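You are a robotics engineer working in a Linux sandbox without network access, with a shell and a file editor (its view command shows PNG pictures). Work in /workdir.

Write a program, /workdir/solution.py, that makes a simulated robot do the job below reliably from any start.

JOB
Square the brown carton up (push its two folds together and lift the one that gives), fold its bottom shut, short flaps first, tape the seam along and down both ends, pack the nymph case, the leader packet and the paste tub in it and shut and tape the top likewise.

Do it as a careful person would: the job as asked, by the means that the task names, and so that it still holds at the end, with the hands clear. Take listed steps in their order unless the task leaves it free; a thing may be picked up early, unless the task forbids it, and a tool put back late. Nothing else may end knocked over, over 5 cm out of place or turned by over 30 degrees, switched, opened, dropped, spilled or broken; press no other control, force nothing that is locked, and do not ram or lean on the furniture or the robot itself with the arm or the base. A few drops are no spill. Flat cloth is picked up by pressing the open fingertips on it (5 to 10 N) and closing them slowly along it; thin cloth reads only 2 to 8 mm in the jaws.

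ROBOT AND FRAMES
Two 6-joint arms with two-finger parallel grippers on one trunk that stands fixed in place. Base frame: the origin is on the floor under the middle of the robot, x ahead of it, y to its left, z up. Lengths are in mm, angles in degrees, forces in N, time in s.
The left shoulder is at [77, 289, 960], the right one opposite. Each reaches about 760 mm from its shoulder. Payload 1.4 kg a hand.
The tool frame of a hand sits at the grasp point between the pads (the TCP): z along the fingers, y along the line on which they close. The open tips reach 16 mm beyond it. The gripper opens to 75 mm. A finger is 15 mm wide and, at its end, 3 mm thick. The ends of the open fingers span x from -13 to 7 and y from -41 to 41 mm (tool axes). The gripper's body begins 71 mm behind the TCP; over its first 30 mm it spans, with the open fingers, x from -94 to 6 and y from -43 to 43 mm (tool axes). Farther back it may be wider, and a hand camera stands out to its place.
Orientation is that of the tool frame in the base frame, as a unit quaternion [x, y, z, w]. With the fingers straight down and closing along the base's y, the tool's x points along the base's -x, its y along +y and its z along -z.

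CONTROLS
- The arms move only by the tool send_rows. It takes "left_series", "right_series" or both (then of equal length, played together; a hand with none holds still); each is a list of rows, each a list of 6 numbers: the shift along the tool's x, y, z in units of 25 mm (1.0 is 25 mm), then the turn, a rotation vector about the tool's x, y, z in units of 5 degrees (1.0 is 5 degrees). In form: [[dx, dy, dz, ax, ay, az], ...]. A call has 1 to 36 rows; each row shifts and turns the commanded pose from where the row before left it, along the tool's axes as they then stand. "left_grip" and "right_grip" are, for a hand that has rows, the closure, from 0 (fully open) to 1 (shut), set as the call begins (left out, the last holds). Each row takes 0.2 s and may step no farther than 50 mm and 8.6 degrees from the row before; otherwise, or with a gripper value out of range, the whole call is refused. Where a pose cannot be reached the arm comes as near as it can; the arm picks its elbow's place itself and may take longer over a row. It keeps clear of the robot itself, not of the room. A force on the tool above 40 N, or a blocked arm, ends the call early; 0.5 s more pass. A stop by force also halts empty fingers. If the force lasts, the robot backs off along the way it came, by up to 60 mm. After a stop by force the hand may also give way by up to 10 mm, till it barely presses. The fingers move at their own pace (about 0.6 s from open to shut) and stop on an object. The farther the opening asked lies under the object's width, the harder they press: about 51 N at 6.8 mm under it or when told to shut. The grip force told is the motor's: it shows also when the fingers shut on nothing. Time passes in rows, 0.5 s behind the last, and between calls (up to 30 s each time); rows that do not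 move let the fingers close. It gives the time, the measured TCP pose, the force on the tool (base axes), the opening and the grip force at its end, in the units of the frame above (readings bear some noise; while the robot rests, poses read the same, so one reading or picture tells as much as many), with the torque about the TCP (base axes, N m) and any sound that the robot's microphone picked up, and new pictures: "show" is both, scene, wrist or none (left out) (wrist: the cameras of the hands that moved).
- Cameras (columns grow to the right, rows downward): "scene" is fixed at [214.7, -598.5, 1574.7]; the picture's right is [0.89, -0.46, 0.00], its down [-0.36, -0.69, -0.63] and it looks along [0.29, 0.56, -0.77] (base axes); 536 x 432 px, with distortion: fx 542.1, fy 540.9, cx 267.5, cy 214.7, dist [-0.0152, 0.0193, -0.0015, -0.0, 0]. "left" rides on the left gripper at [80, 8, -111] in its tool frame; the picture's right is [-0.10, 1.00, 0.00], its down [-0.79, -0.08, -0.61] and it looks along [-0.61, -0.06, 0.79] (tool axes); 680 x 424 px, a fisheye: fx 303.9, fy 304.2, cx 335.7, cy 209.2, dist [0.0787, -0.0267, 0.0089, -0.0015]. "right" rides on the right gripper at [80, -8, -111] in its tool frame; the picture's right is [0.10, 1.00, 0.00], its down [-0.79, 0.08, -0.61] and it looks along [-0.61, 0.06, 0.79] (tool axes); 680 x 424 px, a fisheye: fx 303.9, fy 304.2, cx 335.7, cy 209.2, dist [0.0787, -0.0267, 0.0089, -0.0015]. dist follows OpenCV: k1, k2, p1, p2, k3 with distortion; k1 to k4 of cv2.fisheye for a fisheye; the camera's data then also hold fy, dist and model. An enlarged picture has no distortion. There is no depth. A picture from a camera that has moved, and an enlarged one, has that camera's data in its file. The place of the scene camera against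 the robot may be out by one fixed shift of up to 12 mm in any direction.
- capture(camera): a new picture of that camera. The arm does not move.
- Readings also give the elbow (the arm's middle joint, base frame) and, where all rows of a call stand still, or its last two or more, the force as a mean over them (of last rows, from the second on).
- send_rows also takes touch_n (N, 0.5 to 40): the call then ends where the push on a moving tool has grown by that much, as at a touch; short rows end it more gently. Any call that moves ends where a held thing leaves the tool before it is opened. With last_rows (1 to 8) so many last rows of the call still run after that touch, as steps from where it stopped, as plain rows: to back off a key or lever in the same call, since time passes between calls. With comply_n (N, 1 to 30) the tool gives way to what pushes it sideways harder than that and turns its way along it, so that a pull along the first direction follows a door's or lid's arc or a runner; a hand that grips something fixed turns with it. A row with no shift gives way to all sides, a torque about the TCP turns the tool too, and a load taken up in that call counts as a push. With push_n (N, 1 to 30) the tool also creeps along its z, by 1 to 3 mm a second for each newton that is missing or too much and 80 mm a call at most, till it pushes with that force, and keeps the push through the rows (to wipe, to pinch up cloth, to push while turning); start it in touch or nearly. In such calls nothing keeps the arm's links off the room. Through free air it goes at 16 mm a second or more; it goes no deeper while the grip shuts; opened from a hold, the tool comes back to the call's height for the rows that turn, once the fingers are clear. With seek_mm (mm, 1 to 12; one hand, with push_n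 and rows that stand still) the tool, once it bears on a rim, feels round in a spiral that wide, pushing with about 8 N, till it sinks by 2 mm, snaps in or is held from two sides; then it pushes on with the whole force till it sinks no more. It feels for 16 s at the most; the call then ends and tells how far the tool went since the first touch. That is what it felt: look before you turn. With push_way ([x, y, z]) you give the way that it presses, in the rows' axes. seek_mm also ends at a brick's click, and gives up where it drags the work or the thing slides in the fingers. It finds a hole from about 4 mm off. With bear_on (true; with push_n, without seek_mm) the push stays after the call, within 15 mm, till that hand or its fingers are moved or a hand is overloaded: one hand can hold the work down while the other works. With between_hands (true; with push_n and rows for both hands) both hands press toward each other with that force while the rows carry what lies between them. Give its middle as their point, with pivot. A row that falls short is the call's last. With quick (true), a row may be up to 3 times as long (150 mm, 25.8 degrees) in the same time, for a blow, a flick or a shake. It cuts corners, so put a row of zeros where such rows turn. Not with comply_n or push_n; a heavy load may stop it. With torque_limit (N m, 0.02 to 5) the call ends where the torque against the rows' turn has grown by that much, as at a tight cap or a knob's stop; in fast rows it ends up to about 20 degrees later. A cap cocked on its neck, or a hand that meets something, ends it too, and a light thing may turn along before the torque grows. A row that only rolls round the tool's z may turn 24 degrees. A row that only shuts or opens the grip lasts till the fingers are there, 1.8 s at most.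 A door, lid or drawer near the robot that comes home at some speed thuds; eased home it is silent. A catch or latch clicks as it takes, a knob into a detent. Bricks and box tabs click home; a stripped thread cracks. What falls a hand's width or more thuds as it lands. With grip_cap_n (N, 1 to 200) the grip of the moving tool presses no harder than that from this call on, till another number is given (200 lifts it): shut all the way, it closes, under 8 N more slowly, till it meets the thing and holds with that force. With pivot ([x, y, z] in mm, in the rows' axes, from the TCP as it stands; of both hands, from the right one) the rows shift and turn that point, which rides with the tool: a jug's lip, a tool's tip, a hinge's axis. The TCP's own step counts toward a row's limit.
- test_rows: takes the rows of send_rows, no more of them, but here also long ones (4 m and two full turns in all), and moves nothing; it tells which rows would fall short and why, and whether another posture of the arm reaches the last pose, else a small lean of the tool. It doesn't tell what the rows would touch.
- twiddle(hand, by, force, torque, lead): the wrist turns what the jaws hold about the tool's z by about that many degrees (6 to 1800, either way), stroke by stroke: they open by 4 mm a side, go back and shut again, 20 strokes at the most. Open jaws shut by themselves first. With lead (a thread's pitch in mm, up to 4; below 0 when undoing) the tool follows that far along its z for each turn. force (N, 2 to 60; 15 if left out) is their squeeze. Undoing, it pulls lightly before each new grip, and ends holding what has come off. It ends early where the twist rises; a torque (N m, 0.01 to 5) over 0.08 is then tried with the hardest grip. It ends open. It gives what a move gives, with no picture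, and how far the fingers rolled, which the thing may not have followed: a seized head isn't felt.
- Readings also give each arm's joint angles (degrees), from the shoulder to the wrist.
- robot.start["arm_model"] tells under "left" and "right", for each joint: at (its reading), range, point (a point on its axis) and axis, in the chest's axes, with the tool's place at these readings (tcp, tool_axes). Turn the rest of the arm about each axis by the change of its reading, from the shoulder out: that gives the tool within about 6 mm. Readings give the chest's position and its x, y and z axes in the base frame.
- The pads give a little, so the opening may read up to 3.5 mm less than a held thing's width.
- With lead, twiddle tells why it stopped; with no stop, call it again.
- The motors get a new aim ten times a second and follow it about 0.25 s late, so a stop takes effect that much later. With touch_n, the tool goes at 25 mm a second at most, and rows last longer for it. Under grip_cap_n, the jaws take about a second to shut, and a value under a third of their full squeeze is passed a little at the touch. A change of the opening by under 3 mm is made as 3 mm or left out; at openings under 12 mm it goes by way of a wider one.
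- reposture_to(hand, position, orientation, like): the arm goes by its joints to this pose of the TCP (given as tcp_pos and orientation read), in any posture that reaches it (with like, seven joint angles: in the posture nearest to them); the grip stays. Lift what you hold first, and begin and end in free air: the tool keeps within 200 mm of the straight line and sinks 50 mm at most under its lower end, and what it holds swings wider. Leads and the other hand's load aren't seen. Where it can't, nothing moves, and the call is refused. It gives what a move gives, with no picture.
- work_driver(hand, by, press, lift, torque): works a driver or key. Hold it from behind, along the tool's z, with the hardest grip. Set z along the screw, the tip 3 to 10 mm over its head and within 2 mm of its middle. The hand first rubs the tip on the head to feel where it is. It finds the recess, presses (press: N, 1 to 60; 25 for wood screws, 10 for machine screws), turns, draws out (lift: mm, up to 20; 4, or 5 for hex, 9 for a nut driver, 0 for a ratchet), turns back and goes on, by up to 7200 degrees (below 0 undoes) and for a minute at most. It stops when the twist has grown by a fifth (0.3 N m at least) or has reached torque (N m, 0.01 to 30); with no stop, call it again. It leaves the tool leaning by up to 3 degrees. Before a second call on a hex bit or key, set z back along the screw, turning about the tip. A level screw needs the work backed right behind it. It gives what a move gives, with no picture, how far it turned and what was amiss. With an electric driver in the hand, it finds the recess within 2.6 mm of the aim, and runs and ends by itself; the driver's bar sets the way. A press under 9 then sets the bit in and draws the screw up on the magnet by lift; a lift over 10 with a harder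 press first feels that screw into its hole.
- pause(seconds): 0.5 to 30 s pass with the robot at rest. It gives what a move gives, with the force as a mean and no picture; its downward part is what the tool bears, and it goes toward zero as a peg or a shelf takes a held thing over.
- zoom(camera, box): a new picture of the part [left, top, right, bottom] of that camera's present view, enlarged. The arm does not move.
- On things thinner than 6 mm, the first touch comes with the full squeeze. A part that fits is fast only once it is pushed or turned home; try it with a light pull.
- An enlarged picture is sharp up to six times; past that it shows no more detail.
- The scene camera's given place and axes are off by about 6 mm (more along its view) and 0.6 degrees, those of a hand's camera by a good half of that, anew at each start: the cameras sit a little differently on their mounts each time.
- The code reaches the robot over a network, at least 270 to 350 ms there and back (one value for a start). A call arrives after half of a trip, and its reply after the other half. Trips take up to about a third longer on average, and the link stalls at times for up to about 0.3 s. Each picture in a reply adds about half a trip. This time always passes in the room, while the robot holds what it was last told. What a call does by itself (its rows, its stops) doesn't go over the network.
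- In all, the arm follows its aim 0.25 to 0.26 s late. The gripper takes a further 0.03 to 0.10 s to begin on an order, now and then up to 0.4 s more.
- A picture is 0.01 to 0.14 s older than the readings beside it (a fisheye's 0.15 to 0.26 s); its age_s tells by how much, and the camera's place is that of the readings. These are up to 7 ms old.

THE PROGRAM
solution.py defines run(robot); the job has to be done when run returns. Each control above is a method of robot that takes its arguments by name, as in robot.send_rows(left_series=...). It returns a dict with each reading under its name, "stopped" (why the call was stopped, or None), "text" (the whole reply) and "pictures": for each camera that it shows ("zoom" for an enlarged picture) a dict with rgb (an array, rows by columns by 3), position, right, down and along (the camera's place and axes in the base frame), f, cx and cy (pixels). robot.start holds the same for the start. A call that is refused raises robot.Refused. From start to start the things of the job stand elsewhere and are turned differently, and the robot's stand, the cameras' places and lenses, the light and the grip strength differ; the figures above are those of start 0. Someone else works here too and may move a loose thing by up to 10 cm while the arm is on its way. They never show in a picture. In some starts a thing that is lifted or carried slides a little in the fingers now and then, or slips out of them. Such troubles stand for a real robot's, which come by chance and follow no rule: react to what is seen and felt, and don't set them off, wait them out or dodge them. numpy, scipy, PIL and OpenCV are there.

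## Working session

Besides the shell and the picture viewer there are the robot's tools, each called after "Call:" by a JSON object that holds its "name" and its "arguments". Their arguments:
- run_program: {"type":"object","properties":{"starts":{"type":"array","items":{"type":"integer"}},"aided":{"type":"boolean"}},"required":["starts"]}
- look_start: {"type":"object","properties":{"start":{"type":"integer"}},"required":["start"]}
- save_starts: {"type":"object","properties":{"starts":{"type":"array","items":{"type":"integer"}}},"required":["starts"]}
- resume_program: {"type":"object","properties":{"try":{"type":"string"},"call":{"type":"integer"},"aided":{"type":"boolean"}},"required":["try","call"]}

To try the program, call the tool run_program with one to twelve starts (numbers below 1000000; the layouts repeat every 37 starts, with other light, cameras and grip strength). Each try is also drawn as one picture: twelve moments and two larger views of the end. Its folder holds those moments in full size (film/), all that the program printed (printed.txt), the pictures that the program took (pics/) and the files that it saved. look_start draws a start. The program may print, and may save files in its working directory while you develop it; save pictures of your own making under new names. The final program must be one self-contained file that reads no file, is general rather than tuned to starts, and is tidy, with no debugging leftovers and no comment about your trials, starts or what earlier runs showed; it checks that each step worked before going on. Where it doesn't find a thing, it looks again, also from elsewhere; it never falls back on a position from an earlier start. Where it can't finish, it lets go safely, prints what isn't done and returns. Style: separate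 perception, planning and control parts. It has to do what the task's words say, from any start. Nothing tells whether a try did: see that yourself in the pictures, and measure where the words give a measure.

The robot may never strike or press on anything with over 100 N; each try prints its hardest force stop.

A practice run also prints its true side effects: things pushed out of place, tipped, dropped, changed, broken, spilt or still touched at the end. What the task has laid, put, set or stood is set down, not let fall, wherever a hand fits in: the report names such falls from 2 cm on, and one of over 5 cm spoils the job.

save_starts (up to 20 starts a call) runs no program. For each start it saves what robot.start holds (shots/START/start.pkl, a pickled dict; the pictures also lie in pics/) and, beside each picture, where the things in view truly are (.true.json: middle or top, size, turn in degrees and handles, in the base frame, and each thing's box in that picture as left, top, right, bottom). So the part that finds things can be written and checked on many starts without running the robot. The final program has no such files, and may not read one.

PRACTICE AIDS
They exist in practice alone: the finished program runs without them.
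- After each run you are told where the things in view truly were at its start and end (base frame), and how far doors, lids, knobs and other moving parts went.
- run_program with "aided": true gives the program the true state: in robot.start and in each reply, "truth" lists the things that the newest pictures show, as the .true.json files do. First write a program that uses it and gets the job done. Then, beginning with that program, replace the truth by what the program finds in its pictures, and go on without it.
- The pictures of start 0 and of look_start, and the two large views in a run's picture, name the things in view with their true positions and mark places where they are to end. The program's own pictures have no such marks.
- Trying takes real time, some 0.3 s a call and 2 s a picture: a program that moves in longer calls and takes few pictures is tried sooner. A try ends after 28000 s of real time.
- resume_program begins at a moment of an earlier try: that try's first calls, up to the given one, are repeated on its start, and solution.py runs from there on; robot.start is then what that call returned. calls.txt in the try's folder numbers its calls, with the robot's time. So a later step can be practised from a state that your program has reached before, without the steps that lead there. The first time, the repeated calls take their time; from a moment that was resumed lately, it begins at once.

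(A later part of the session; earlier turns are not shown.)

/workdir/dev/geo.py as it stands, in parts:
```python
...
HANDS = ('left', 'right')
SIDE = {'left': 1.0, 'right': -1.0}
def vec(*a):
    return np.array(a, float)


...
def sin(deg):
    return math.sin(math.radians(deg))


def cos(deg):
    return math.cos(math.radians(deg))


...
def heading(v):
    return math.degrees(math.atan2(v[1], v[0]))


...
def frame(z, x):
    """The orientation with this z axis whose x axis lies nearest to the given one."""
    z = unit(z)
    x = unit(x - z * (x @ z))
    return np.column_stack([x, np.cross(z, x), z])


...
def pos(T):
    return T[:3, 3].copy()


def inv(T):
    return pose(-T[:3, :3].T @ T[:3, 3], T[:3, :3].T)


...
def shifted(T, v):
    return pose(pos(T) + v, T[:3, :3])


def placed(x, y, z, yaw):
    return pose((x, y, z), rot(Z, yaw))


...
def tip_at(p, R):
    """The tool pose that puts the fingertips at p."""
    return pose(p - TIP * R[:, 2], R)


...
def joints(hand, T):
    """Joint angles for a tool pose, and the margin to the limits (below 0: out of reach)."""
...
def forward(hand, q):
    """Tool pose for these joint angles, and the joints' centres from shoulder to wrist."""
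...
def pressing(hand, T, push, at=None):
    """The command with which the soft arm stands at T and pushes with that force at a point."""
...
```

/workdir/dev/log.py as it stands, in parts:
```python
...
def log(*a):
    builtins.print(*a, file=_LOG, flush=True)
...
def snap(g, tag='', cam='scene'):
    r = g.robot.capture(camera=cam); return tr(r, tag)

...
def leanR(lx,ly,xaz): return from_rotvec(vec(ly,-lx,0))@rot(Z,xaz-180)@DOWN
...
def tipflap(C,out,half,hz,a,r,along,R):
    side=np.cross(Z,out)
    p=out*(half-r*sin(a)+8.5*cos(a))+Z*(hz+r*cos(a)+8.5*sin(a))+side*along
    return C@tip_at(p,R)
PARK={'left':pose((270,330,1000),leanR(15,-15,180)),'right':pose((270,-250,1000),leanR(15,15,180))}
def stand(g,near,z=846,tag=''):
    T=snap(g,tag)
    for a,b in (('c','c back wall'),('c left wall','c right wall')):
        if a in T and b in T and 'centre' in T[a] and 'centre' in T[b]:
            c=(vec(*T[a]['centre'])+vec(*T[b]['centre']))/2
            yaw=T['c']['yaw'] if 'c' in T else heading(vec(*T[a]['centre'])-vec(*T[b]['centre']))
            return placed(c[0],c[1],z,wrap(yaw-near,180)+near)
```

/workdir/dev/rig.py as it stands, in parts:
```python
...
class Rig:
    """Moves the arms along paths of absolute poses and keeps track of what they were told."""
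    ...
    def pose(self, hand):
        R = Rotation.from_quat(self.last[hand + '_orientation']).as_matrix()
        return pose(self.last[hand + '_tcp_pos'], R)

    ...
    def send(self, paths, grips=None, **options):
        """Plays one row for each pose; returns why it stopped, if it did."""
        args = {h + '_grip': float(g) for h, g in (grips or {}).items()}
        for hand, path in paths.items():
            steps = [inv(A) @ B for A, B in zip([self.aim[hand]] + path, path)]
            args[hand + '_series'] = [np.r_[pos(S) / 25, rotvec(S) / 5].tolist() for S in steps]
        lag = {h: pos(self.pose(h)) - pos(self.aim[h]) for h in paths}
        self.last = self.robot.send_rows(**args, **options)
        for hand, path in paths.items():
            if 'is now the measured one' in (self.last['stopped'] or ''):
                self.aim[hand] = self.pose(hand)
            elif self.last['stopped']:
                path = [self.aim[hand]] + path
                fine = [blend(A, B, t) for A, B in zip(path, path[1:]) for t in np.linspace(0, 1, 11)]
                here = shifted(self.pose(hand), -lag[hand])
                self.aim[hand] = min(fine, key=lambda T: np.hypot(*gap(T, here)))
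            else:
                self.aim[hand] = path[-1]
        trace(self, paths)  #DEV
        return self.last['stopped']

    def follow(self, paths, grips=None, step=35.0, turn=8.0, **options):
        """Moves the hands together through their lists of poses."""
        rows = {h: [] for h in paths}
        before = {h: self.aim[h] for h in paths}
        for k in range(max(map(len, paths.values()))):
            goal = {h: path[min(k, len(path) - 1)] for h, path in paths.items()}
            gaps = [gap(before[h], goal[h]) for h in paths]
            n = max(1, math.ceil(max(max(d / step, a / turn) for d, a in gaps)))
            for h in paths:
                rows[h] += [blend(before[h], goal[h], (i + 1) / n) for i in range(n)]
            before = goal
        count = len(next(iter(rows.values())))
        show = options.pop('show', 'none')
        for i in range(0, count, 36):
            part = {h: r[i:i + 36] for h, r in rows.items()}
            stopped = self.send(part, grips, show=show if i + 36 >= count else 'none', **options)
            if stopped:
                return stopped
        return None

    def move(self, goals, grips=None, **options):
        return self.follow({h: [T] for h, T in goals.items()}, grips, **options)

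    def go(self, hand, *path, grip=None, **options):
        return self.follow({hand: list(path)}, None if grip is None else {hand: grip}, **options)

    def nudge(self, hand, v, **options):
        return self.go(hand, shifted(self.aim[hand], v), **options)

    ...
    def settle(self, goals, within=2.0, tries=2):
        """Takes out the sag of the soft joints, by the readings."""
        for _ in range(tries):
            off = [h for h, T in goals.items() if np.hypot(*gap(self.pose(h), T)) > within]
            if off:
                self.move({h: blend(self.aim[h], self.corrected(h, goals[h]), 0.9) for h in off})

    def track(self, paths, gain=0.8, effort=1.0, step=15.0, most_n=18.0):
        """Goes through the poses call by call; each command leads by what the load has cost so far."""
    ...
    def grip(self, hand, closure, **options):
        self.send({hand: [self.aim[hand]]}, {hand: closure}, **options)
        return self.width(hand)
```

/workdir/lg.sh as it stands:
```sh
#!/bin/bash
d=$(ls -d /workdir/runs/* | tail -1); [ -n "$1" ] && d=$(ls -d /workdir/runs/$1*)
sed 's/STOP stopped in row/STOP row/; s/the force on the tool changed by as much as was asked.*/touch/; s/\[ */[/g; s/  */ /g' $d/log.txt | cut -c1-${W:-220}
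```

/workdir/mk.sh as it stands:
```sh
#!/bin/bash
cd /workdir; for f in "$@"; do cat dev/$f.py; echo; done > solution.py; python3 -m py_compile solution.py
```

Call:
{"name": "resume_program", "arguments": {"try": "017_start20", "call": 90, "aided": true}}

```text
start 20: the program ran to its end; ended at 260 s after 57 calls; force stops 0; side effects: swap carton left bottom is still touched; swap carton right bottom is still touched; picture: runs/024_start20/film.png
truly, at the start (base frame, mm): brown carton middle [435.0, 180.0, 732.0], turned -90.0 degrees; nymph case middle [571.0, -183.0, 743.0], turned -118.0 degrees; brown carton inside top [395.0, 180.0, 803.0], turned -90.0 degrees; leader packet middle [448.0, -245.0, 744.0], turned -86.0 degrees; paste tub middle [355.0, -228.0, 746.0], turned 38.0 degrees; spool nut middle [460.0, -555.0, 775.0], turned -90.0 degrees; reel spool middle [460.0, -555.0, 759.0], turned -130.0 degrees; reel frame middle [466.0, -555.0, 754.0], turned -90.0 degrees; scrap tray middle [460.0, -355.0, 741.0], turned -87.0 degrees; brown carton front bottom flap middle [354.0, 180.0, 732.0], turned to 0.0 degrees (shut 90.0, open 0.0); brown carton left bottom flap middle [358.0, 210.0, 738.0], turned to 0.0 degrees (shut 90.0, open 0.0); brown carton back bottom flap middle [354.0, 40.0, 741.0], turned to 0.0 degrees (shut 90.0, open 0.0); brown carton right bottom flap middle [358.0, 10.0, 734.0], turned to -0.0 degrees (shut 90.0, open 0.0); brown carton left wall middle [435.0, 210.0, 738.0], turned to 2.0 degrees (shut 90.0, open 0.0); brown carton back wall middle [435.0, 40.0, 741.0], turned to 178.0 degrees (shut 90.0, open 0.0); brown carton right wall middle [435.0, 10.0, 734.0], turned to 2.0 degrees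 (shut 90.0, open 0.0)
truly, at the end (base frame, mm): brown carton middle [325.0, 108.0, 846.0], turned -122.0 degrees; nymph case middle [571.0, -183.0, 743.0], turned -118.0 degrees; brown carton inside top [386.0, 70.0, 886.0], turned -122.0 degrees; leader packet middle [448.0, -245.0, 744.0], turned -86.0 degrees; brown carton back bottom flap middle [444.0, 27.0, 928.0], turned to -1.2 degrees (shut 90.0, open 0.0); brown carton left bottom flap middle [418.0, 125.0, 891.0], turned to 85.3 degrees (shut 90.0, open 0.0); brown carton back wall middle [444.0, 28.0, 846.0], turned to 92.3 degrees (shut 90.0, open 0.0); brown carton left wall middle [438.0, 155.0, 846.0], turned to 87.7 degrees (shut 90.0, open 0.0); brown carton front bottom flap middle [318.0, 113.0, 927.0], turned to -13.1 degrees (shut 90.0, open 0.0); brown carton back top flap middle [443.0, 29.0, 765.0], turned to 2.0 degrees (shut 90.0, open 0.0); brown carton left top flap middle [438.0, 154.0, 769.0], turned to 1.2 degrees (shut 90.0, open 0.0); brown carton right bottom flap middle [323.0, -29.0, 921.0], turned to -22.1 degrees (shut 90.0, open 0.0); brown carton right wall middle [331.0, -18.0, 846.0], turned to 87.7 degrees (shut 90.0, open 0.0); brown carton front top flap middle [326.0, 108.0, 765.0], turned to 1.3 degrees (shut 90.0, open 0.0); brown carton right top flap middle [330.0, -19.0, 769.0], turned to -1.1 degrees (shut 90.0, open 0.0); carton leaflet middle [699.0, 110.0, 863.0], turned -90.0 degrees
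truly, parts that move: brown carton front bottom flap turns from 90 (shut) to 0 (open) degrees: 0 at the start, -29.1 to 1 on the way, -13.1 at the end; brown carton left bottom flap turns from 90 (shut) to 0 (open) degrees: 0 at the start, 0 to 89.5 on the way, 85.3 at the end; brown carton back bottom flap turns from 90 (shut) to 0 (open) degrees: 0 at the start, -12.7 to 0.2 on the way, -1.2 at the end; brown carton right bottom flap turns from 90 (shut) to 0 (open) degrees: -0 at the start, -22.1 to 8.7 on the way, -22.1 at the end; brown carton left wall turns from 90 (shut) to 0 (open) degrees: 2 at the start, 2 to 92.2 on the way, 87.7 at the end; brown carton back wall turns from 90 (shut) to 0 (open) degrees: 178 at the start, 87.8 to 178 on the way, 92.3 at the end; brown carton right wall turns from 90 (shut) to 0 (open) degrees: 2 at the start, 2 to 92.2 on the way, 87.7 at the end; brown carton left top flap turns from 90 (shut) to 0 (open) degrees: 1.4 at the start, 0.5 to 1.4 on the way, 1.2 at the end
```

```bash
cd /workdir; cat > sl.sh <<'E'
#!/bin/bash
# short log: $1 first line pattern count
W=${W:-175} ./lg.sh $2 | sed 's/| t l.*| c=/c=/; s/| gun.*//; s/l.r.f.b//; s/ walls / w/' | tail -n +${1:-1}
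E
chmod +x sl.sh; ./sl.sh 14
```

```text
 T w78/78/102 | b  -0/-0/1/-1 c=389,117,846 y-143 t90 
[420.5 52.5 846. ]
#13 t218 l 523,135,1014 d3,-1,1 r-1,0,1 F-1,1,-1 w0 m2 r 301,-36,1010 d-7,-4,-1 r0,1,1 F-1,-1,-1 w0 m58 
#14 t220 l 513,137,941 d-7,0,-3 r0,2,0 F2,-2,1 w0 m26 r 304,-37,941 d-5,-5,0 r0,0,0 F0,1,0 w0 m46 
#15 t221 l 522,134,945 d-4,-2,-1 r-1,2,0 F2,-1,0 w0 m28 r 309,-31,941 d-4,-3,0 r1,0,1 F0,-1,0 w0 m47 
#16 t222 l 524,135,945 d-1,-3,0 r-1,1,0 F4,-1,0 w0 m27 
 T short w78/78/102 | b  -0/-0/1/-1 c=389,117,846 y-143 t90
#17 t224 l 500,122,952 d-2,-2,-1 r-1,0,-1 F4,0,1 w0 m29 r 329,-16,952 d-2,-1,3 r1,0,0 F-3,-1,-1 w0 m54 
 T 5 w79/79/101 | b  4/3/1/-1 c=387,105,846 y-137 t90
#18 t225 l 489,115,952 d2,1,0 r0,0,-1 F4,1,1 w0 m31 r 340,-10,945 d-5,-5,0 r0,0,0 F-3,-4,0 w0 m58 
 T 25 w67/67/113 | b  8/5/-1/-1 c=399,80,846 y-121 t90
#19 t227 l 486,109,949 d14,8,5 r1,-4,-1 F6,4,6 w0 m35 r 351,-3,939 d-8,-10,-1 r-1,1,0 F-6,-7,5 w0 m60 
 T 45 w54/54/126 | b  14/3/-6/-1 c=415,84,846 y-121 t90
#20 t228 l 478,96,937 d26,8,10 r2,-7,-1 F7,6,8 w0 m37 r 356,1,918 d-16,-19,-10 r-4,3,0 F-8,-8,3 w0 m61 
 T 65 w46/46/134 | b  25/7/-16/-3 c=420,87,846 y-122 t90
#21 t230 l 469,90,921 d36,7,14 r1,-10,0 F8,7,14 w0 m40 r 367,5,907 d-18,-26,-14 r-6,4,0 F-10,-11,7 w0 m61 
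 T 85 w32/32/148 | b  30/9/-26/-6 c=427,91,846 y-118 t90
#22 t232 l 470,85,914 d47,2,19 r0,-12,0 F10,7,17 w0 m40 r 369,7,903 d-19,-33,-15 r-8,4,-1 F-14,-16,20 w0 m59 
 T 95 w29/29/151 | b  32/8/-29/-6 c=431,92,846 y-118 t90
#23 t233 l 470,85,911 d58,-1,20 r-1,-15,0 F12,7,21 w0 m37 r 372,7,901 d-19,-39,-18 r-10,4,-2 F-21,-22,22 w0 m59 
 T 95 w28/28/151 | b  32/8/-29/-5 c=432,92,846 y-118 t90
#24 t236 l 472,95,1002 d4,-3,4 r-1,-1,0 F-3,1,-2 w0 m22 r 361,7,998 d1,0,3 r1,-1,1 F1,0,-1 w0 m62 
 T out w59/59/121 | b  15/1/-13/-1 c=333,75,846 y-105 t90
#25 t239 r 504,-20,949 d-7,-4,3 r0,1,0 F0,0,1 w0 m46 
#26 t243 l 444,102,1004 d-5,0,-3 r-2,2,1 F1,-3,0 w0 m19 
#27 t244 l 446,103,966 d-4,1,4 r-1,1,0 F0,0,2 w0 m19 
#28 t245 l 452,102,967 d-1,1,8 r-1,0,0 F-1,0,3 w0 m19 
#29 t246 l 452,101,967 d2,0,12 r0,-2,0 F0,1,5 w0 m19 
 T hold w66/66/114 | b  15/1/-13/-1 c=328,75,850 y-110 t91
#30 t248 l 454,103,949 d7,1,25 r2,-5,0 F-2,-1,12 w0 m19 
 T (64, 75, 45) w74/74/106 | b  48/1/-15/-1 c=334,96,862 y-118 t93
#31 t250 l 450,94,910 d9,-6,23 r0,-5,0 F1,-2,9 w0 m20 
 T (62, 52, 48) w86/86/94 | b  80/-5/-14/-1 c=331,111,846 y-123 t90
#32 t252 l 447,91,902 d0,0,0 r0,0,0 F0,0,1 w0 m21 stopped in row 1 (left hand): the arm was blocked (forearm on something outside); the comm 
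 T (58, 45, 54) w87/87/93 | b  90/-16/-13/-1 c=324,108,847 y-121 t90
#33 t253 l 447,91,905 d5,-8,9 r-3,-1,-1 F0,1,5 w0 m22 
 T (58, 45, 54) w88/88/92 | b  86/-21/-13/-1 c=325,108,846 y-122 t90
#34 t255 r 493,6,952 d-5,-2,1 r0,1,0 F4,1,0 w0 m47 
 T 5 w88/88/92 | b  85/-22/-13/-1 c=325,108,846 y-122 t90
#35 t256 r 485,15,953 d-7,-3,0 r0,1,0 F5,1,0 w0 m49 
 T 20 w88/88/92 | b  85/-22/-13/-1 c=325,108,846 y-122 t90
#36 t258 r 479,26,950 d-7,-3,0 r0,1,0 F4,1,1 w0 m50 
 T 35 w88/88/92 | b  85/-22/-13/-1 c=325,108,846 y-122 t90
#37 t259 r 476,33,945 d-5,-3,0 r0,1,0 F5,2,0 w0 m50 
 T 45 w88/88/92 | b  85/-22/-13/-1 c=325,108,846 y-122 t90
```

```bash
cd /workdir; W=110 ./sl.sh 1 018 | head -22; echo; W=110 ./sl.sh 1 017 | grep " T " | cut -c1-40 | tr '\n' ';'
```

```text
#1 t189 l 441,303,872 d4,-3,-6 r-1,0,1 F1,0,-1 w0 m19 r 423,-69,929 d4,1,-2 r1,-1,0 F0,0,-1 w0 m34 
#2 t191 l 254,417,996 d4,-3,-4 r-2,0,1 F1,0,0 w0 m8 r 301,-148,999 d1,2,-1 r2,-1,1 F3,1,1 w0 m7 
 T w92/92/88 | b  -0/-0/1/0 c=415,145,732 y-94 t0 
#3 t196 r 277,74,884 d-1,-3,3 r1,0,0 F-1,-1,3 w60 m13 
#4 t198 r 328,122,877 d-1,-1,9 r2,-1,0 F-2,-1,0 w60 m19 
#5 t199 r 329,125,868 d-2,0,8 r2,-1,0 F0,-2,2 w60 m21 
#6 t200 r 330,125,892 d0,1,14 r0,-4,1 F2,2,0 w3 m21 
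 T w93/93/87 | b  -0/-0/1/-13 c=413,145,732 y-93 t0 
#7 t203 r 328,133,930 d-3,-1,2 r0,-1,1 F1,0,-3 w3 m32 
 T w92/92/88 | b  -0/-0/1/-1 c=372,158,759 y-93 t15 
#8 t208 r 448,-12,959 d1,-2,4 r0,-2,0 F-2,-2,-2 w2 m69 
 T w79/79/101 | b  -0/-0/1/-2 c=394,129,874 y-136 t89
#9 t211 r 444,-13,932 d-3,-4,2 r-1,0,0 F0,0,0 w2 m72 
#10 t212 r 445,-11,932 d-2,-2,2 r0,0,0 F-3,-1,-1 w37 m72 
#11 t214 r 392,-68,1019 d5,2,4 r1,-2,0 F1,0,1 w37 m58 
 T w79/79/101 | b  -0/-0/1/-1 c=390,127,846 y-137 t90 
[428.5 66.5 846. ]
#12 t218 l 497,164,1002 d1,-4,2 r-2,0,1 F-4,2,-2 w0 m7 r 321,-2,1003 d0,-2,3 r1,-2,1 F-1,-2,-1 w0 m19 
#13 t219 l 508,174,967 d13,6,16 r2,-4,0 F0,2,16 w0 m21 r 318,-3,954 d-3,-4,3 r0,0,1 F1,0,1 w0 m28 
 T w79/79/101 | b  0/-0/1/-1 c=405,132,856 y-137 t91
#14 t221 l 487,157,965 d22,11,22 r3,-7,-1 F-1,2,24 w0 m21 r 342,20,956 d0,-1,4 r1,-1,1 F-3,-2,0 w0 m27 
 T 10 w80/80/100 | b  9/2/1/-1 c=399,123,849 y-137 t90

 T w87/87/93 | b  0/-0/1/0 c=417,133,732; T in w135/135/45 | b  0/-0/1/0 c=413,11; T 0.5 w91/91/89 | b  0/-0/1/0 c=417,135; T in w135/135/45 | b  0/-0/1/0 c=412,12; T 5 w92/92/88 | b  -0/-0/1/0 c=417,144,; T in w135/135/45 | b  -0/-0/1/0 c=411,1; T 20 w92/92/88 | b  -0/-0/1/0 c=416,143; T in w135/135/45 | b  -0/-0/1/0 c=410,1; T 0.5 w92/92/88 | b  -0/-0/1/0 c=416,14; T in w135/135/45 | b  -0/-0/1/0 c=410,1; T 0.5 w92/92/88 | b  -0/-0/1/0 c=415,14;
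```

```bash
cd /workdir; W=110 ./lg.sh 024 | grep '^#' | sed -n '8,12p' | cut -c1-70; awk '$2>200 && $2<215' runs/024_start20/calls.txt | tr '\n' ';'
cat > dev/x.py <<'E'
def run(robot):
    g=Rig(robot)
    T=snap(g)
    G=pose((-30,-68,84),frame(vec(1,0,-1),vec(-1,0,-1)))
    C=g.pose('right')@inv(G); C=placed(*pos(C)[:2],846,heading(C[:3,0])); log(pos(C),heading(C[:3,0]))
    def P(s,up=0): return C@tip_at(vec(s,45,20+up),leanR(0,-55,90))
    g.go('left',P(165,100),P(165),grip=1)
    for s in (108,90,70,55):
        g.go('left',P(s),step=8); snap(g,s)
        g.go('left',P(135),step=10); snap(g,'out')
    g.go('left',P(150,100))
    g.nudge('right',vec(0,0,25),step=10); snap(g,'lift'); g.nudge('right',vec(15,0,0),step=10);g.nudge('right',vec(-15,0,0),step=10); snap(g,'shake')
    g.nudge('right',vec(0,0,-25),step=10); snap(g,'down')
    g.grip('right',0.5); g.go('right',g.aim['right']@pose((0,0,-120))); g.move(PARK); snap(g)
E
./mk.sh geo log rig x
```

```text
#8 t208 r 429,-25,959 d1,-3,4 r0,-2,0 F-3,-1,-1 w2 m70 
#9 t209 r 424,-27,932 d-4,-5,2 r-1,0,0 F0,0,0 w2 m66 
#10 t211 r 426,-24,933 d-2,-2,3 r0,-1,0 F-2,-1,0 w37 m66 
#11 t212 r 366,-73,1019 d4,1,4 r1,-2,0 F0,0,1 w37 m58 
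#12 t214 l 271,328,999 d1,-2,-1 r-2,1,0 F0,0,0 w0 m16 r 276,-254,999 d
97 200.4 s send_rows;98 202.4 s send_rows;99 207.6 s send_rows;100 209.2 s send_rows;101 210.9 s send_rows;102 212.5 s send_rows;103 214.5 s send_rows;104 214.8 s capture;
```

Call:
{"name": "resume_program", "arguments": {"try": "024_start20", "call": 100, "aided": true}}

```text
start 20: the program ran to its end; ended at 248 s after 30 calls; force stops 0; side effects: none; picture: runs/025_start20/film.png
truly, at the start (base frame, mm): brown carton middle [435.0, 180.0, 732.0], turned -90.0 degrees; nymph case middle [571.0, -183.0, 743.0], turned -118.0 degrees; brown carton inside top [395.0, 180.0, 803.0], turned -90.0 degrees; leader packet middle [448.0, -245.0, 744.0], turned -86.0 degrees; paste tub middle [355.0, -228.0, 746.0], turned 38.0 degrees; spool nut middle [460.0, -555.0, 775.0], turned -90.0 degrees; reel spool middle [460.0, -555.0, 759.0], turned -130.0 degrees; reel frame middle [466.0, -555.0, 754.0], turned -90.0 degrees; scrap tray middle [460.0, -355.0, 741.0], turned -87.0 degrees; brown carton front bottom flap middle [354.0, 180.0, 732.0], turned to 0.0 degrees (shut 90.0, open 0.0); brown carton left bottom flap middle [358.0, 210.0, 738.0], turned to 0.0 degrees (shut 90.0, open 0.0); brown carton back bottom flap middle [354.0, 40.0, 741.0], turned to 0.0 degrees (shut 90.0, open 0.0); brown carton right bottom flap middle [358.0, 10.0, 734.0], turned to -0.0 degrees (shut 90.0, open 0.0); brown carton left wall middle [435.0, 210.0, 738.0], turned to 2.0 degrees (shut 90.0, open 0.0); brown carton back wall middle [435.0, 40.0, 741.0], turned to 178.0 degrees (shut 90.0, open 0.0); brown carton right wall middle [435.0, 10.0, 734.0], turned to 2.0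 degrees (shut 90.0, open 0.0)
truly, at the end (base frame, mm): brown carton middle [363.0, 105.0, 846.0], turned -144.0 degrees; nymph case middle [571.0, -183.0, 743.0], turned -118.0 degrees; brown carton inside top [406.0, 48.0, 886.0], turned -144.0 degrees; leader packet middle [448.0, -245.0, 744.0], turned -86.0 degrees; paste tub middle [355.0, -228.0, 746.0], turned 38.0 degrees; brown carton right bottom flap middle [324.0, -13.0, 924.0], turned to -0.0 degrees (shut 90.0, open 0.0); brown carton front bottom flap middle [363.0, 105.0, 928.0], turned to 0.1 degrees (shut 90.0, open 0.0); brown carton right wall middle [324.0, -13.0, 846.0], turned to 89.7 degrees (shut 90.0, open 0.0); brown carton back bottom flap middle [449.0, -11.0, 928.0], turned to -1.4 degrees (shut 90.0, open 0.0); brown carton left bottom flap middle [488.0, 108.0, 924.0], turned to -0.4 degrees (shut 90.0, open 0.0); brown carton right top flap middle [324.0, -13.0, 769.0], turned to -0.0 degrees (shut 90.0, open 0.0); brown carton back wall middle [448.0, -11.0, 846.0], turned to 90.3 degrees (shut 90.0, open 0.0); red tape gun middle [454.0, 415.0, 759.0], turned 0.0 degrees; scrap tray middle [460.0, -355.0, 741.0], turned -87.0 degrees; brown carton front top flap middle [364.0, 105.0, 765.0], turned to 0.6 degrees (shut 90.0, open 0.0); brown carton left wall middle [488.0, 108.0, 846.0], turned to 89.7 degrees (shut 90.0, open 0.0)
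truly, parts that move: brown carton front bottom flap turns from 90 (shut) to 0 (open) degrees: 0 at the start, -0.6 to 1 on the way, 0.1 at the end; brown carton left bottom flap turns from 90 (shut) to 0 (open) degrees: 0 at the start, -0.4 to 1.1 on the way, -0.4 at the end; brown carton back bottom flap turns from 90 (shut) to 0 (open) degrees: 0 at the start, -12.7 to 0.2 on the way, -1.4 at the end; brown carton right bottom flap turns from 90 (shut) to 0 (open) degrees: -0 at the start, -0 to -0 on the way, -0 at the end; brown carton left wall turns from 90 (shut) to 0 (open) degrees: 2 at the start, 2 to 121.5 on the way, 89.7 at the end; brown carton back wall turns from 90 (shut) to 0 (open) degrees: 178 at the start, 58.5 to 178 on the way, 90.3 at the end; brown carton right wall turns from 90 (shut) to 0 (open) degrees: 2 at the start, 2 to 121.5 on the way, 89.7 at the end; brown carton left top flap turns from 90 (shut) to 0 (open) degrees: 1.4 at the start, 1.3 to 1.4 on the way, 1.3 at the end
```

```bash
cd /workdir; W=130 ./sl.sh 1 | sed 's/| b .*c=/c=/'
```

```text
 T w78/78/102 c=389,119,848 y-143 t89
[405.5 44.4 846. ] 38.402421721775774
#1 t213 l 492,194,873 d-7,2,-2 r1,2,1 F0,0,1 w0 m50 
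#2 t215 l 451,158,872 d-3,1,-3 r1,0,-1 F2,1,1 w0 m45 
 T 108 w102/102/78 c=350,83,848 y-145 t89
#3 t217 l 475,175,875 d0,1,0 r1,0,1 F-2,1,1 w0 m50 
 T out w91/91/89 c=369,102,852 y-145 t91
#4 t219 l 437,147,872 d-3,1,-3 r1,0,-1 F2,1,0 w0 m42 
 T 90 w109/109/71 c=336,71,849 y-144 t89
#5 t222 l 475,175,876 d0,1,1 r1,0,1 F-2,0,1 w0 m50 
 T out w91/91/89 c=370,102,852 y-145 t91
#6 t225 l 422,135,873 d-2,2,-2 r1,0,-1 F3,0,-1 w0 m39 
 T 70 w116/116/64 c=323,57,849 y-143 t89
#7 t227 l 475,175,876 d0,1,0 r1,0,1 F-2,1,1 w0 m50 
 T out w90/90/90 c=370,102,850 y-145 t90
#8 t230 l 411,126,872 d-1,2,-3 r1,0,-1 F4,0,0 w0 m37 
 T 55 w122/122/58 c=315,45,848 y-142 t89 
#9 t233 l 476,175,876 d1,2,0 r1,0,1 F-2,0,1 w0 m50 
 T out w90/90/90 c=371,102,849 y-145 t90
#10 t235 l 492,181,976 d5,-2,1 r0,-2,0 F0,0,-1 w0 m51 
#11 t237 r 428,-24,955 d4,2,-2 r1,-1,0 F0,0,-3 w2 m69 
 T lift w90/90/90 c=371,107,871 y-144 t90
#12 t238 r 441,-25,957 d2,2,1 r1,-1,-1 F-2,-2,-1 w2 m70 
#13 t240 r 426,-24,955 d2,2,-2 r1,0,1 F2,2,-1 w2 m69 
 T shake w90/90/90 c=367,107,873 y-143 t90
#14 t242 r 423,-26,932 d-1,0,0 r0,1,0 F0,-1,1 w2 m65 
 T down w90/90/90 c=364,106,851 y-143 t90
#15 t244 r 425,-24,933 d1,3,1 r1,0,0 F0,-1,1 w37 m65 
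#16 t245 r 364,-73,1019 d7,5,2 r2,-2,0 F0,0,0 w37 m57 
#17 t248 l 276,329,1000 d6,-1,0 r0,-2,-1 F0,-1,-2 w0 m16 r 277,-249,994 d7,1,-6 r1,-2,0 F-1,1,-2 w37 m22 
 T w90/90/90 c=363,105,846 y-144 t90 
```

```bash
cd /workdir
cat > dev/x.py <<'E'
def run(robot):
    g=Rig(robot)
    C=stand(g,36); log(pos(C))
    RS={'left':leanR(-10,-27,90),'right':leanR(45,0,180)}
    def short(h,a,r=50): return tipflap(C,SIDE[h]*X,100,42,a,r,0,RS[h])
    up=lambda T,d=70: shifted(T,vec(0,0,d))
    g.move({h:up(short(h,-25),60) for h in HANDS},{'left':1,'right':1})
    g.move({h:short(h,-25) for h in HANDS},step=15); g.settle({h:short(h,-25) for h in HANDS}); snap(g,'short')
    for a in (5,25,45,65,85,100,105):
        if g.track({h:[short(h,a)] for h in HANDS}): return
        snap(g,a)
    g.follow({h:[short(h,a) for a in (80,55)]+[up(short(h,55),60)] for h in HANDS},step=15); snap(g,'out')
    RL={'left':leanR(15,-35,180),'right':leanR(36,36,206)}
    def long(h,a,s,r=52): return tipflap(C,SIDE[h]*Y,70,46,a,r,-SIDE[h]*s,RL[h])
    def hold(s,z,lean): return C@tip_at(vec(s,22,z),leanR(lean,0,0))
    g.go('right',up(long('right',-25,40),60),long('right',-25,40))
    C=stand(g,36); log(pos(C))
    g.go('left',hold(64,150,45)); g.go('left',hold(64,105,45)); g.settle({'left':hold(64,105,45)}); snap(g,'hold')
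    g.lead={h:np.zeros(6) for h in HANDS}
    for p in ((64,75,45),(62,52,48),(58,45,54),(58,45,54)):
        if g.track({'left':[hold(*p)]}): return
        snap(g,p)
    for a in (5,20,35,45):
        if g.track({'right':[long('right',a,40)]}): return
        snap(g,a)
E
./mk.sh geo log rig x
```

```text
(no output)
```

Call:
{"name": "resume_program", "arguments": {"try": "025_start20", "call": 130, "aided": true}}

```text
start 20: the program ran to its end; ended at 282 s after 30 calls; force stops 1, the hardest at 65 N; side effects: swap carton front bottom is still touched; picture: runs/026_start20/film.png
truly, at the start (base frame, mm): brown carton middle [435.0, 180.0, 732.0], turned -90.0 degrees; nymph case middle [571.0, -183.0, 743.0], turned -118.0 degrees; brown carton inside top [395.0, 180.0, 803.0], turned -90.0 degrees; leader packet middle [448.0, -245.0, 744.0], turned -86.0 degrees; paste tub middle [355.0, -228.0, 746.0], turned 38.0 degrees; spool nut middle [460.0, -555.0, 775.0], turned -90.0 degrees; reel spool middle [460.0, -555.0, 759.0], turned -130.0 degrees; reel frame middle [466.0, -555.0, 754.0], turned -90.0 degrees; scrap tray middle [460.0, -355.0, 741.0], turned -87.0 degrees; brown carton front bottom flap middle [354.0, 180.0, 732.0], turned to 0.0 degrees (shut 90.0, open 0.0); brown carton left bottom flap middle [358.0, 210.0, 738.0], turned to 0.0 degrees (shut 90.0, open 0.0); brown carton back bottom flap middle [354.0, 40.0, 741.0], turned to 0.0 degrees (shut 90.0, open 0.0); brown carton right bottom flap middle [358.0, 10.0, 734.0], turned to -0.0 degrees (shut 90.0, open 0.0); brown carton left wall middle [435.0, 210.0, 738.0], turned to 2.0 degrees (shut 90.0, open 0.0); brown carton back wall middle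 [435.0, 40.0, 741.0], turned to 178.0 degrees (shut 90.0, open 0.0); brown carton right wall middle [435.0, 10.0, 734.0], turned to 2.0 degrees (shut 90.0, open 0.0)
truly, at the end (base frame, mm): brown carton middle [414.0, 144.0, 846.0], turned -144.0 degrees; nymph case middle [571.0, -183.0, 743.0], turned -118.0 degrees; brown carton inside top [457.0, 87.0, 886.0], turned -144.0 degrees; leader packet middle [448.0, -245.0, 744.0], turned -86.0 degrees; paste tub middle [355.0, -228.0, 746.0], turned 38.0 degrees; brown carton back bottom flap middle [499.0, 27.0, 928.0], turned to -1.4 degrees (shut 90.0, open 0.0); brown carton left bottom flap middle [523.0, 136.0, 919.0], turned to 30.8 degrees (shut 90.0, open 0.0); brown carton front bottom flap middle [415.0, 143.0, 928.0], turned to 2.9 degrees (shut 90.0, open 0.0); brown carton back wall middle [498.0, 28.0, 847.0], turned to 90.8 degrees (shut 90.0, open 0.0); brown carton right bottom flap middle [384.0, 33.0, 921.0], turned to 21.0 degrees (shut 90.0, open 0.0); brown carton left wall middle [538.0, 146.0, 846.0], turned to 89.2 degrees (shut 90.0, open 0.0); brown carton right wall middle [374.0, 26.0, 846.0], turned to 89.2 degrees (shut 90.0, open 0.0); brown carton back top flap middle [498.0, 28.0, 765.0], turned to 1.1 degrees (shut 90.0, open 0.0); brown carton right top flap middle [374.0, 26.0, 769.0], turned to -0.0 degrees (shut 90.0, open 0.0); brown carton left top flap middle [538.0, 146.0, 769.0], turned to 1.3 degrees (shut 90.0, open 0.0); brown carton front top flap middle [414.0, 145.0, 765.0], turned to -0.6 degrees (shut 90.0, open 0.0)
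truly, parts that move: brown carton front bottom flap turns from 90 (shut) to 0 (open) degrees: 0 at the start, -0.6 to 2.9 on the way, 2.9 at the end; brown carton left bottom flap turns from 90 (shut) to 0 (open) degrees: 0 at the start, -0.4 to 68.2 on the way, 30.8 at the end; brown carton back bottom flap turns from 90 (shut) to 0 (open) degrees: 0 at the start, -3.3 to 0 on the way, -1.4 at the end; brown carton right bottom flap turns from 90 (shut) to 0 (open) degrees: -0 at the start, -0 to 45.6 on the way, 21 at the end; brown carton left wall turns from 90 (shut) to 0 (open) degrees: 2 at the start, 2 to 121.5 on the way, 89.2 at the end; brown carton back wall turns from 90 (shut) to 0 (open) degrees: 178 at the start, 58.5 to 178 on the way, 90.8 at the end; brown carton right wall turns from 90 (shut) to 0 (open) degrees: 2 at the start, 2 to 121.5 on the way, 89.2 at the end; brown carton back top flap turns from 90 (shut) to 0 (open) degrees: -0.9 at the start, -0.9 to 2.3 on the way, 1.1 at the end
```

```bash
cd /workdir; ./sl.sh 1
```

```text
 T w90/90/90 | b  -0/-0/0/-1 c=363,105,846 y-144 t90 
[405.5 47. 846. ]
#1 t251 l 512,134,1003 d4,4,-1 r0,0,1 F0,0,0 w0 m3 r 285,-36,1000 d-7,-1,-1 r0,2,0 F-1,-2,-1 w0 m56 
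#2 t253 l 504,136,938 d-4,6,-6 r1,2,1 F5,-1,0 w0 m22 r 286,-36,943 d-6,-1,2 r0,1,0 F1,0,2 w0 m44 
#3 t254 l 508,132,942 d-4,7,-7 r1,1,1 F1,0,-1 w0 m23 r 291,-34,941 d-6,1,1 r1,1,0 F0,-1,2 w0 m44 
#4 t255 l 509,130,944 d-2,6,-6 r1,1,1 F0,0,-2 w0 m22 
 T short w90/90/90 | b  -0/-0/0/-1 c=363,105,846 y-144 t90
#5 t257 l 488,116,952 d-1,5,-5 r1,0,0 F5,0,1 w0 m24 r 313,-20,950 d-3,1,2 r1,0,0 F-1,-2,0 w0 m50 
 T 5 w90/90/90 | b  2/2/0/-1 c=363,105,847 y-144 t90
#6 t258 l 483,109,951 d9,9,-5 r2,-2,0 F7,2,1 w0 m27 r 320,-17,942 d-10,-5,-4 r-1,2,0 F-4,-4,-1 w0 m53 
 T 25 w90/90/90 | b  10/10/0/-1 c=366,105,847 y-144 t90
#7 t260 l 470,99,945 d16,11,-4 r2,-4,0 F8,2,2 w0 m30 r 329,-11,933 d-19,-14,-11 r-3,4,0 F-7,-4,2 w0 m56 
 T 45 w90/90/90 | b  32/30/0/-1 c=366,105,846 y-144 t90
#8 t262 l 451,89,931 d14,10,-4 r2,-4,0 F6,1,2 w0 m33 r 350,5,927 d-16,-12,-11 r-3,4,0 F-5,-5,1 w0 m57 
 T 65 w91/91/89 | b  31/21/0/-1 c=397,133,846 y-144 t90
#9 t264 l 428,82,913 d-2,7,-6 r1,1,0 F4,-1,0 w0 m38 r 366,21,924 d-5,-1,1 r0,1,0 F-1,0,1 w0 m56 
 T 85 w91/91/89 | b  31/21/0/-1 c=410,143,846 y-144 t90
#10 t265 l 437,79,904 d-5,4,-3 r0,2,0 F2,0,1 w0 m43 r 360,18,903 d-3,3,3 r1,1,0 F-1,-1,0 w0 m54 
 T 100 w90/90/90 | b  31/21/0/-1 c=411,144,846 y-144 t90
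#11 t267 l 442,81,898 d-6,2,-3 r0,1,1 F1,-1,1 w0 m45 r 359,15,898 d-2,5,6 r1,0,0 F0,0,1 w0 m54 
 T 105 w90/90/90 | b  31/21/0/-1 c=411,144,846 y-144 t90
#12 t270 l 458,92,996 d2,1,-2 r0,-1,1 F-4,1,-2 w0 m19 r 345,6,998 d1,3,3 r1,0,0 F0,0,-2 w0 m62 
 T out w90/90/90 | b  31/21/0/-1 c=411,144,846 y-144 t90
#13 t272 r 487,-24,947 d-8,-1,1 r-1,2,-1 F1,1,1 w0 m46 
 T w90/90/90 | b  31/21/0/-1 c=411,144,846 y-144 t90
[454. 86.5 846. ]
#14 t276 l 480,139,999 d-3,4,-9 r0,1,1 F3,-2,0 w0 m8 
#15 t278 l 479,141,970 d-4,6,8 r3,1,0 F-3,-5,20 w0 m8 
#16 t279 l 482,138,969 d-6,8,14 r5,1,-1 F-7,-5,28 w0 m9 
#17 t280 l 483,136,965 d-6,8,16 r7,2,-2 F-9,-5,28 w0 m10 
 T hold w90/90/90 | b  31/21/3/-1 c=413,142,846 y-144 t90
#18 t282 l 486,135,976 d0,0,0 r0,0,0 F-3,0,12 w0 m5 stopped in row 2 (left hand): the force on the tool passed its limit at 65 N (the readings 
```

```bash
cd /workdir; cat >> dev/log.py <<'E'
def pushflap(h,C,out,half,hz,a,r,along,R,F):
    n=C[:3,:3]@(out*cos(a)+Z*sin(a))
    return pressing(h,tipflap(C,out,half,hz,a,r,along,R),-F*n)
up=lambda T,d=70: shifted(T,vec(0,0,d))
E
cat > dev/x.py <<'E'
def run(robot):
    g=Rig(robot)
    C=stand(g,36); log(pos(C))
    RS={'left':leanR(-10,-27,90),'right':leanR(45,0,180)}
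    def short(h,a,F=0,r=43): return pushflap(h,C,SIDE[h]*X,100,42,a,r,0,RS[h],F)
    g.move({h:up(short(h,-25),70) for h in HANDS},{'left':1,'right':1})
    g.move({h:short(h,-25) for h in HANDS},step=15); snap(g,'short')
    for A in ((0,15,30),(45,60),(75,90),(105,)):
        g.follow({h:[short(h,a,min(5.5,a/4)) for a in A] for h in HANDS},step=8); snap(g,A)
    g.follow({h:[short(h,a) for a in (80,55)]+[up(short(h,55),70)] for h in HANDS},step=15); snap(g,'out')
    RL={'left':leanR(15,-35,180),'right':leanR(36,36,206)}
    def long(h,a,s,F=0,r=50): return pushflap(h,C,SIDE[h]*Y,70,46,a,r,-SIDE[h]*s,RL[h],F)
    def hold(s,y,z,lean): return C@tip_at(vec(s,y,z),leanR(lean,0,0))
    g.go('right',up(long('right',-30,40),60),long('right',-30,40))
    C=stand(g,36); log(pos(C))
    g.go('left',hold(64,0,150,45)); g.settle({'left':hold(64,0,150,45)},tries=1); snap(g,'hold')
    g.lead={h:np.zeros(6) for h in HANDS}
    for p in ((64,0,100,45),(64,0,70,45),(62,10,52,48),(58,24,45,54),(58,24,45,54)):
        if g.track({'left':[hold(*p)]}): return
        snap(g,p)
    for A in ((0,15),(30,),(45,)):
        g.go('right',*[long('right',a,40,min(6,a/4)) for a in A],step=8); snap(g,A)
E
./mk.sh geo log rig x
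```

```text
(no output)
```

Call:
{"name": "resume_program", "arguments": {"try": "025_start20", "call": 130, "aided": true}}

```text
start 20: the program ran to its end; ended at 287 s after 35 calls; force stops 0; side effects: swap carton back bottom is still touched; picture: runs/027_start20/film.png
truly, at the start (base frame, mm): brown carton middle [435.0, 180.0, 732.0], turned -90.0 degrees; nymph case middle [571.0, -183.0, 743.0], turned -118.0 degrees; brown carton inside top [395.0, 180.0, 803.0], turned -90.0 degrees; leader packet middle [448.0, -245.0, 744.0], turned -86.0 degrees; paste tub middle [355.0, -228.0, 746.0], turned 38.0 degrees; spool nut middle [460.0, -555.0, 775.0], turned -90.0 degrees; reel spool middle [460.0, -555.0, 759.0], turned -130.0 degrees; reel frame middle [466.0, -555.0, 754.0], turned -90.0 degrees; scrap tray middle [460.0, -355.0, 741.0], turned -87.0 degrees; brown carton front bottom flap middle [354.0, 180.0, 732.0], turned to 0.0 degrees (shut 90.0, open 0.0); brown carton left bottom flap middle [358.0, 210.0, 738.0], turned to 0.0 degrees (shut 90.0, open 0.0); brown carton back bottom flap middle [354.0, 40.0, 741.0], turned to 0.0 degrees (shut 90.0, open 0.0); brown carton right bottom flap middle [358.0, 10.0, 734.0], turned to -0.0 degrees (shut 90.0, open 0.0); brown carton left wall middle [435.0, 210.0, 738.0], turned to 2.0 degrees (shut 90.0, open 0.0); brown carton back wall middle [435.0, 40.0, 741.0], turned to 178.0 degrees (shut 90.0, open 0.0); brown carton right wall middle [435.0, 10.0, 734.0], turned to 2.0 degrees (shut 90.0, open 0.0)
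truly, at the end (base frame, mm): brown carton middle [330.0, 126.0, 846.0], turned -136.0 degrees; nymph case middle [571.0, -183.0, 743.0], turned -118.0 degrees; brown carton inside top [379.0, 74.0, 886.0], turned -136.0 degrees; paste tub middle [355.0, -228.0, 746.0], turned 38.0 degrees; brown carton back bottom flap middle [423.0, 17.0, 928.0], turned to 0.1 degrees (shut 90.0, open 0.0); brown carton back wall middle [423.0, 17.0, 846.0], turned to 93.1 degrees (shut 90.0, open 0.0); brown carton left bottom flap middle [428.0, 123.0, 908.0], turned to 55.8 degrees (shut 90.0, open 0.0); brown carton right bottom flap middle [326.0, 22.0, 906.0], turned to 60.2 degrees (shut 90.0, open 0.0); brown carton left wall middle [450.0, 142.0, 846.0], turned to 86.9 degrees (shut 90.0, open 0.0); brown carton front bottom flap middle [330.0, 126.0, 928.0], turned to 0.1 degrees (shut 90.0, open 0.0); brown carton right wall middle [303.0, 1.0, 846.0], turned to 86.9 degrees (shut 90.0, open 0.0); brown carton back top flap middle [423.0, 17.0, 765.0], turned to -0.1 degrees (shut 90.0, open 0.0); brown carton left top flap middle [450.0, 141.0, 769.0], turned to 1.3 degrees (shut 90.0, open 0.0); brown carton right top flap middle [303.0, 2.0, 769.0], turned to -0.0 degrees (shut 90.0, open 0.0); brown carton front top flap middle [330.0, 126.0, 765.0], turned to 1.1 degrees (shut 90.0, open 0.0); carton leaflet middle [699.0, 110.0, 863.0], turned -90.0 degrees
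truly, parts that move: brown carton front bottom flap turns from 90 (shut) to 0 (open) degrees: 0 at the start, 0 to 0.1 on the way, 0.1 at the end; brown carton left bottom flap turns from 90 (shut) to 0 (open) degrees: 0 at the start, -0.4 to 107.6 on the way, 55.8 at the end; brown carton back bottom flap turns from 90 (shut) to 0 (open) degrees: 0 at the start, -1.4 to 0.1 on the way, 0.1 at the end; brown carton right bottom flap turns from 90 (shut) to 0 (open) degrees: -0 at the start, -0 to 115.4 on the way, 60.2 at the end; brown carton left wall turns from 90 (shut) to 0 (open) degrees: 2 at the start, 2 to 90.1 on the way, 86.9 at the end; brown carton back wall turns from 90 (shut) to 0 (open) degrees: 178 at the start, 89.9 to 178 on the way, 93.1 at the end; brown carton right wall turns from 90 (shut) to 0 (open) degrees: 2 at the start, 2 to 90.1 on the way, 86.9 at the end; brown carton right top flap turns from 90 (shut) to 0 (open) degrees: -0 at the start, -0 to -0 on the way, -0 at the end
```

```bash
cd /workdir; ./sl.sh 1
```

```text
 T w90/90/90 | b  -0/-0/0/-1 c=363,105,846 y-144 t90 
[405.5 47. 846. ]
#1 t251 l 510,132,1007 d5,3,-1 r0,-1,2 F-2,0,-1 w0 m2 r 286,-35,1003 d-8,-2,-1 r0,2,0 F-1,-2,-1 w0 m57 
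#2 t253 l 500,135,932 d-5,6,-6 r1,2,1 F5,-1,0 w0 m24 r 288,-35,936 d-7,-1,1 r0,1,0 F1,0,2 w0 m43 
 T short w90/90/90 | b  -0/-0/0/-1 c=363,105,846 y-144 t90
#3 t256 l 473,112,937 d20,11,-3 r2,-5,0 F7,4,4 w0 m26 r 321,-13,939 d-13,-9,-7 r-2,3,0 F-6,-6,1 w0 m52 
 T (0, 15, 30) w90/90/90 | b  20/19/0/-1 c=362,102,846 y-142 t90
#4 t258 l 459,101,924 d15,6,-1 r1,-4,0 F7,2,4 w0 m32 r 334,-3,926 d-6,-1,3 r0,1,0 F-4,-4,6 w0 m54 
 T (45, 60) w90/90/90 | b  58/52/0/-1 c=362,102,846 y-142 t90
#5 t260 l 454,97,904 d9,4,0 r0,-2,0 F3,2,5 w0 m39 r 342,6,907 d3,10,13 r3,-2,0 F2,0,6 w0 m53 
 T (75, 90) w90/90/90 | b  93/96/0/-1 c=362,102,846 y-142 t90
#6 t262 l 455,98,894 d5,3,2 r0,-1,0 F2,2,7 w0 m42 r 344,6,895 d8,13,16 r4,-2,0 F0,0,5 w0 m52 
 T (105,) w90/90/90 | b  108/115/0/-1 c=362,102,846 y-142 t90
#7 t265 l 463,98,1002 d3,2,-2 r0,-1,1 F-4,1,-2 w0 m17 r 339,4,1003 d-1,5,2 r1,0,1 F0,1,-2 w0 m61 
 T out w90/90/90 | b  56/60/0/-1 c=363,101,846 y-143 t90
#8 t268 r 490,-26,942 d-6,-2,1 r-1,2,-1 F0,0,1 w0 m46 
 T w90/90/90 | b  56/60/0/-1 c=363,101,846 y-143 t90
[406.5 43.5 846. ]
#9 t270 l 454,89,1002 d6,14,-6 r-55,16,57 F-4,2,-3 w0 m19 left hand oujoint 4 at its end (1 is at the shoulder); short by 2.0 mm and 4.0 degrees)
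#10 t271 l 455,91,1002 d11,29,-11 r-100,29,102 F0,2,1 w0 m-33 left hand oujoint 4 at its end (1 is at the shoulder); short by 4.0 mm and 7.0 degrees)
 T hold w90/90/90 | b  56/60/0/-1 c=363,101,846 y-143 t90
#11 t275 l 466,80,976 d6,10,-11 r-96,27,102 F3,-1,0 w0 m29 
 T (64, 0, 100, 45) w90/90/90 | b  56/60/0/-1 c=363,101,846 y-143 t90
#12 t276 l 503,52,978 d42,-17,29 r-100,26,103 F-4,2,-2 w0 m18 
 T (64, 0, 70, 45) w90/90/90 | b  56/60/0/-1 c=363,101,846 y-143 t90
#13 t278 l 511,44,986 d54,-24,41 r-101,29,99 F-3,2,-2 w0 m16 
 T (62, 10, 52, 48) w90/90/90 | b  56/60/0/-1 c=363,101,846 y-143 t90
#14 t279 l 505,45,984 d64,-30,45 r-105,28,98 F-3,1,-1 w0 m18 left hand ourm can't take that pose from this posture; short by 6.0 mm and 2.0 degrees)
 T (58, 24, 45, 54) w90/90/90 | b  56/60/0/-1 c=363,101,846 y-143 t90
#15 t281 l 503,46,984 d62,-28,45 r-105,28,99 F1,1,1 w0 m18 
 T (58, 24, 45, 54) w90/90/90 | b  56/60/0/-1 c=363,101,846 y-143 t90
#16 t283 r 465,8,951 d-1,0,-2 r0,0,0 F3,2,1 w0 m46 
 T (0, 15) w87/87/93 | b  56/60/0/-0 c=350,110,846 y-139 t90
#17 t285 r 450,18,944 d-2,0,-2 r0,0,0 F2,1,0 w0 m46 
 T (30,) w87/87/93 | b  56/60/0/-0 c=337,120,846 y-137 t90
#18 t287 r 442,25,936 d-4,2,1 r1,1,1 F2,-2,0 w0 m48 
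 T (45,) w87/87/93 | b  56/60/0/0 c=330,126,846 y-136 t90
```

```bash
cd /workdir; python3 - <<'E'
s=open('dev/rig.py').read()
s=s.replace('''        self.last = self.robot.send_rows(**args, **options)
        for hand, path in paths.items():
            if 'is now the measured one' in (self.last['stopped'] or ''):
                self.aim[hand] = self.pose(hand)
            elif self.last['stopped']:''','''        self.last = self.robot.send_rows(**args, **options)
        stopped = self.last['stopped'] or next((k for k in self.last if 'out of reach' in k), None)
        for hand, path in paths.items():
            if 'is now the measured one' in (stopped or ''):
                self.aim[hand] = self.pose(hand)
            elif stopped:''')
s=s.replace('''        return self.last['stopped']

    def follow''','''        return stopped

    def follow''')
s=s.replace('''    def go(self, hand, *path''','''    def travel(self, goals, grips=None, **options):
        """Moves through free air by the joints, which cannot run into a joint's limit on the way."""
        paths = {}
        for hand, T in goals.items():
            a, b = joints(hand, self.aim[hand])[0], joints(hand, T)[0]
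            paths[hand] = [forward(hand, a + t * (b - a))[0] for t in np.linspace(0, 1, 9)[1:-1]]
            low = min(self.aim[hand][2, 3], T[2, 3])
            paths[hand] = [shifted(P, Z * max(0.0, low - P[2, 3])) for P in paths[hand]] + [T]
        return self.follow(paths, grips, **options)

    def go(self, hand, *path''')
open('dev/rig.py','w').write(s)
E
awk '$2>262 && $2<269' runs/027_start20/calls.txt | tr '\n' ';'
cat > dev/x.py <<'E'
def run(robot):
    g=Rig(robot)
    C=stand(g,36); log(pos(C))
    RL={'left':leanR(15,-35,180),'right':leanR(36,36,206)}
    def long(h,a,s,F=0,r=48): return pushflap(h,C,SIDE[h]*Y,70,46,a,r,-SIDE[h]*s,RL[h],F)
    def hold(s,y,z,lean): return C@tip_at(vec(s,y,z),leanR(lean,0,0))
    g.travel({'left':hold(64,0,160,45)}); g.settle({'left':hold(64,0,160,45)},tries=1); snap(g,'hold')
    for p in ((64,0,100,45),(64,0,70,45),(62,10,52,48),(58,24,45,54),(58,24,45,54)):
        if g.track({'left':[hold(*p)]}): return
        snap(g,p)
    for A in ((0,15),(30,),(45,)):
        g.go('right',*[long('right',a,40,min(6,a/4)) for a in A],step=8); snap(g,A)
E
./mk.sh geo log rig x
```

```text
142 262.2 s capture;143 265.2 s send_rows;144 265.5 s capture;145 267.9 s send_rows;146 268.1 s capture;
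```

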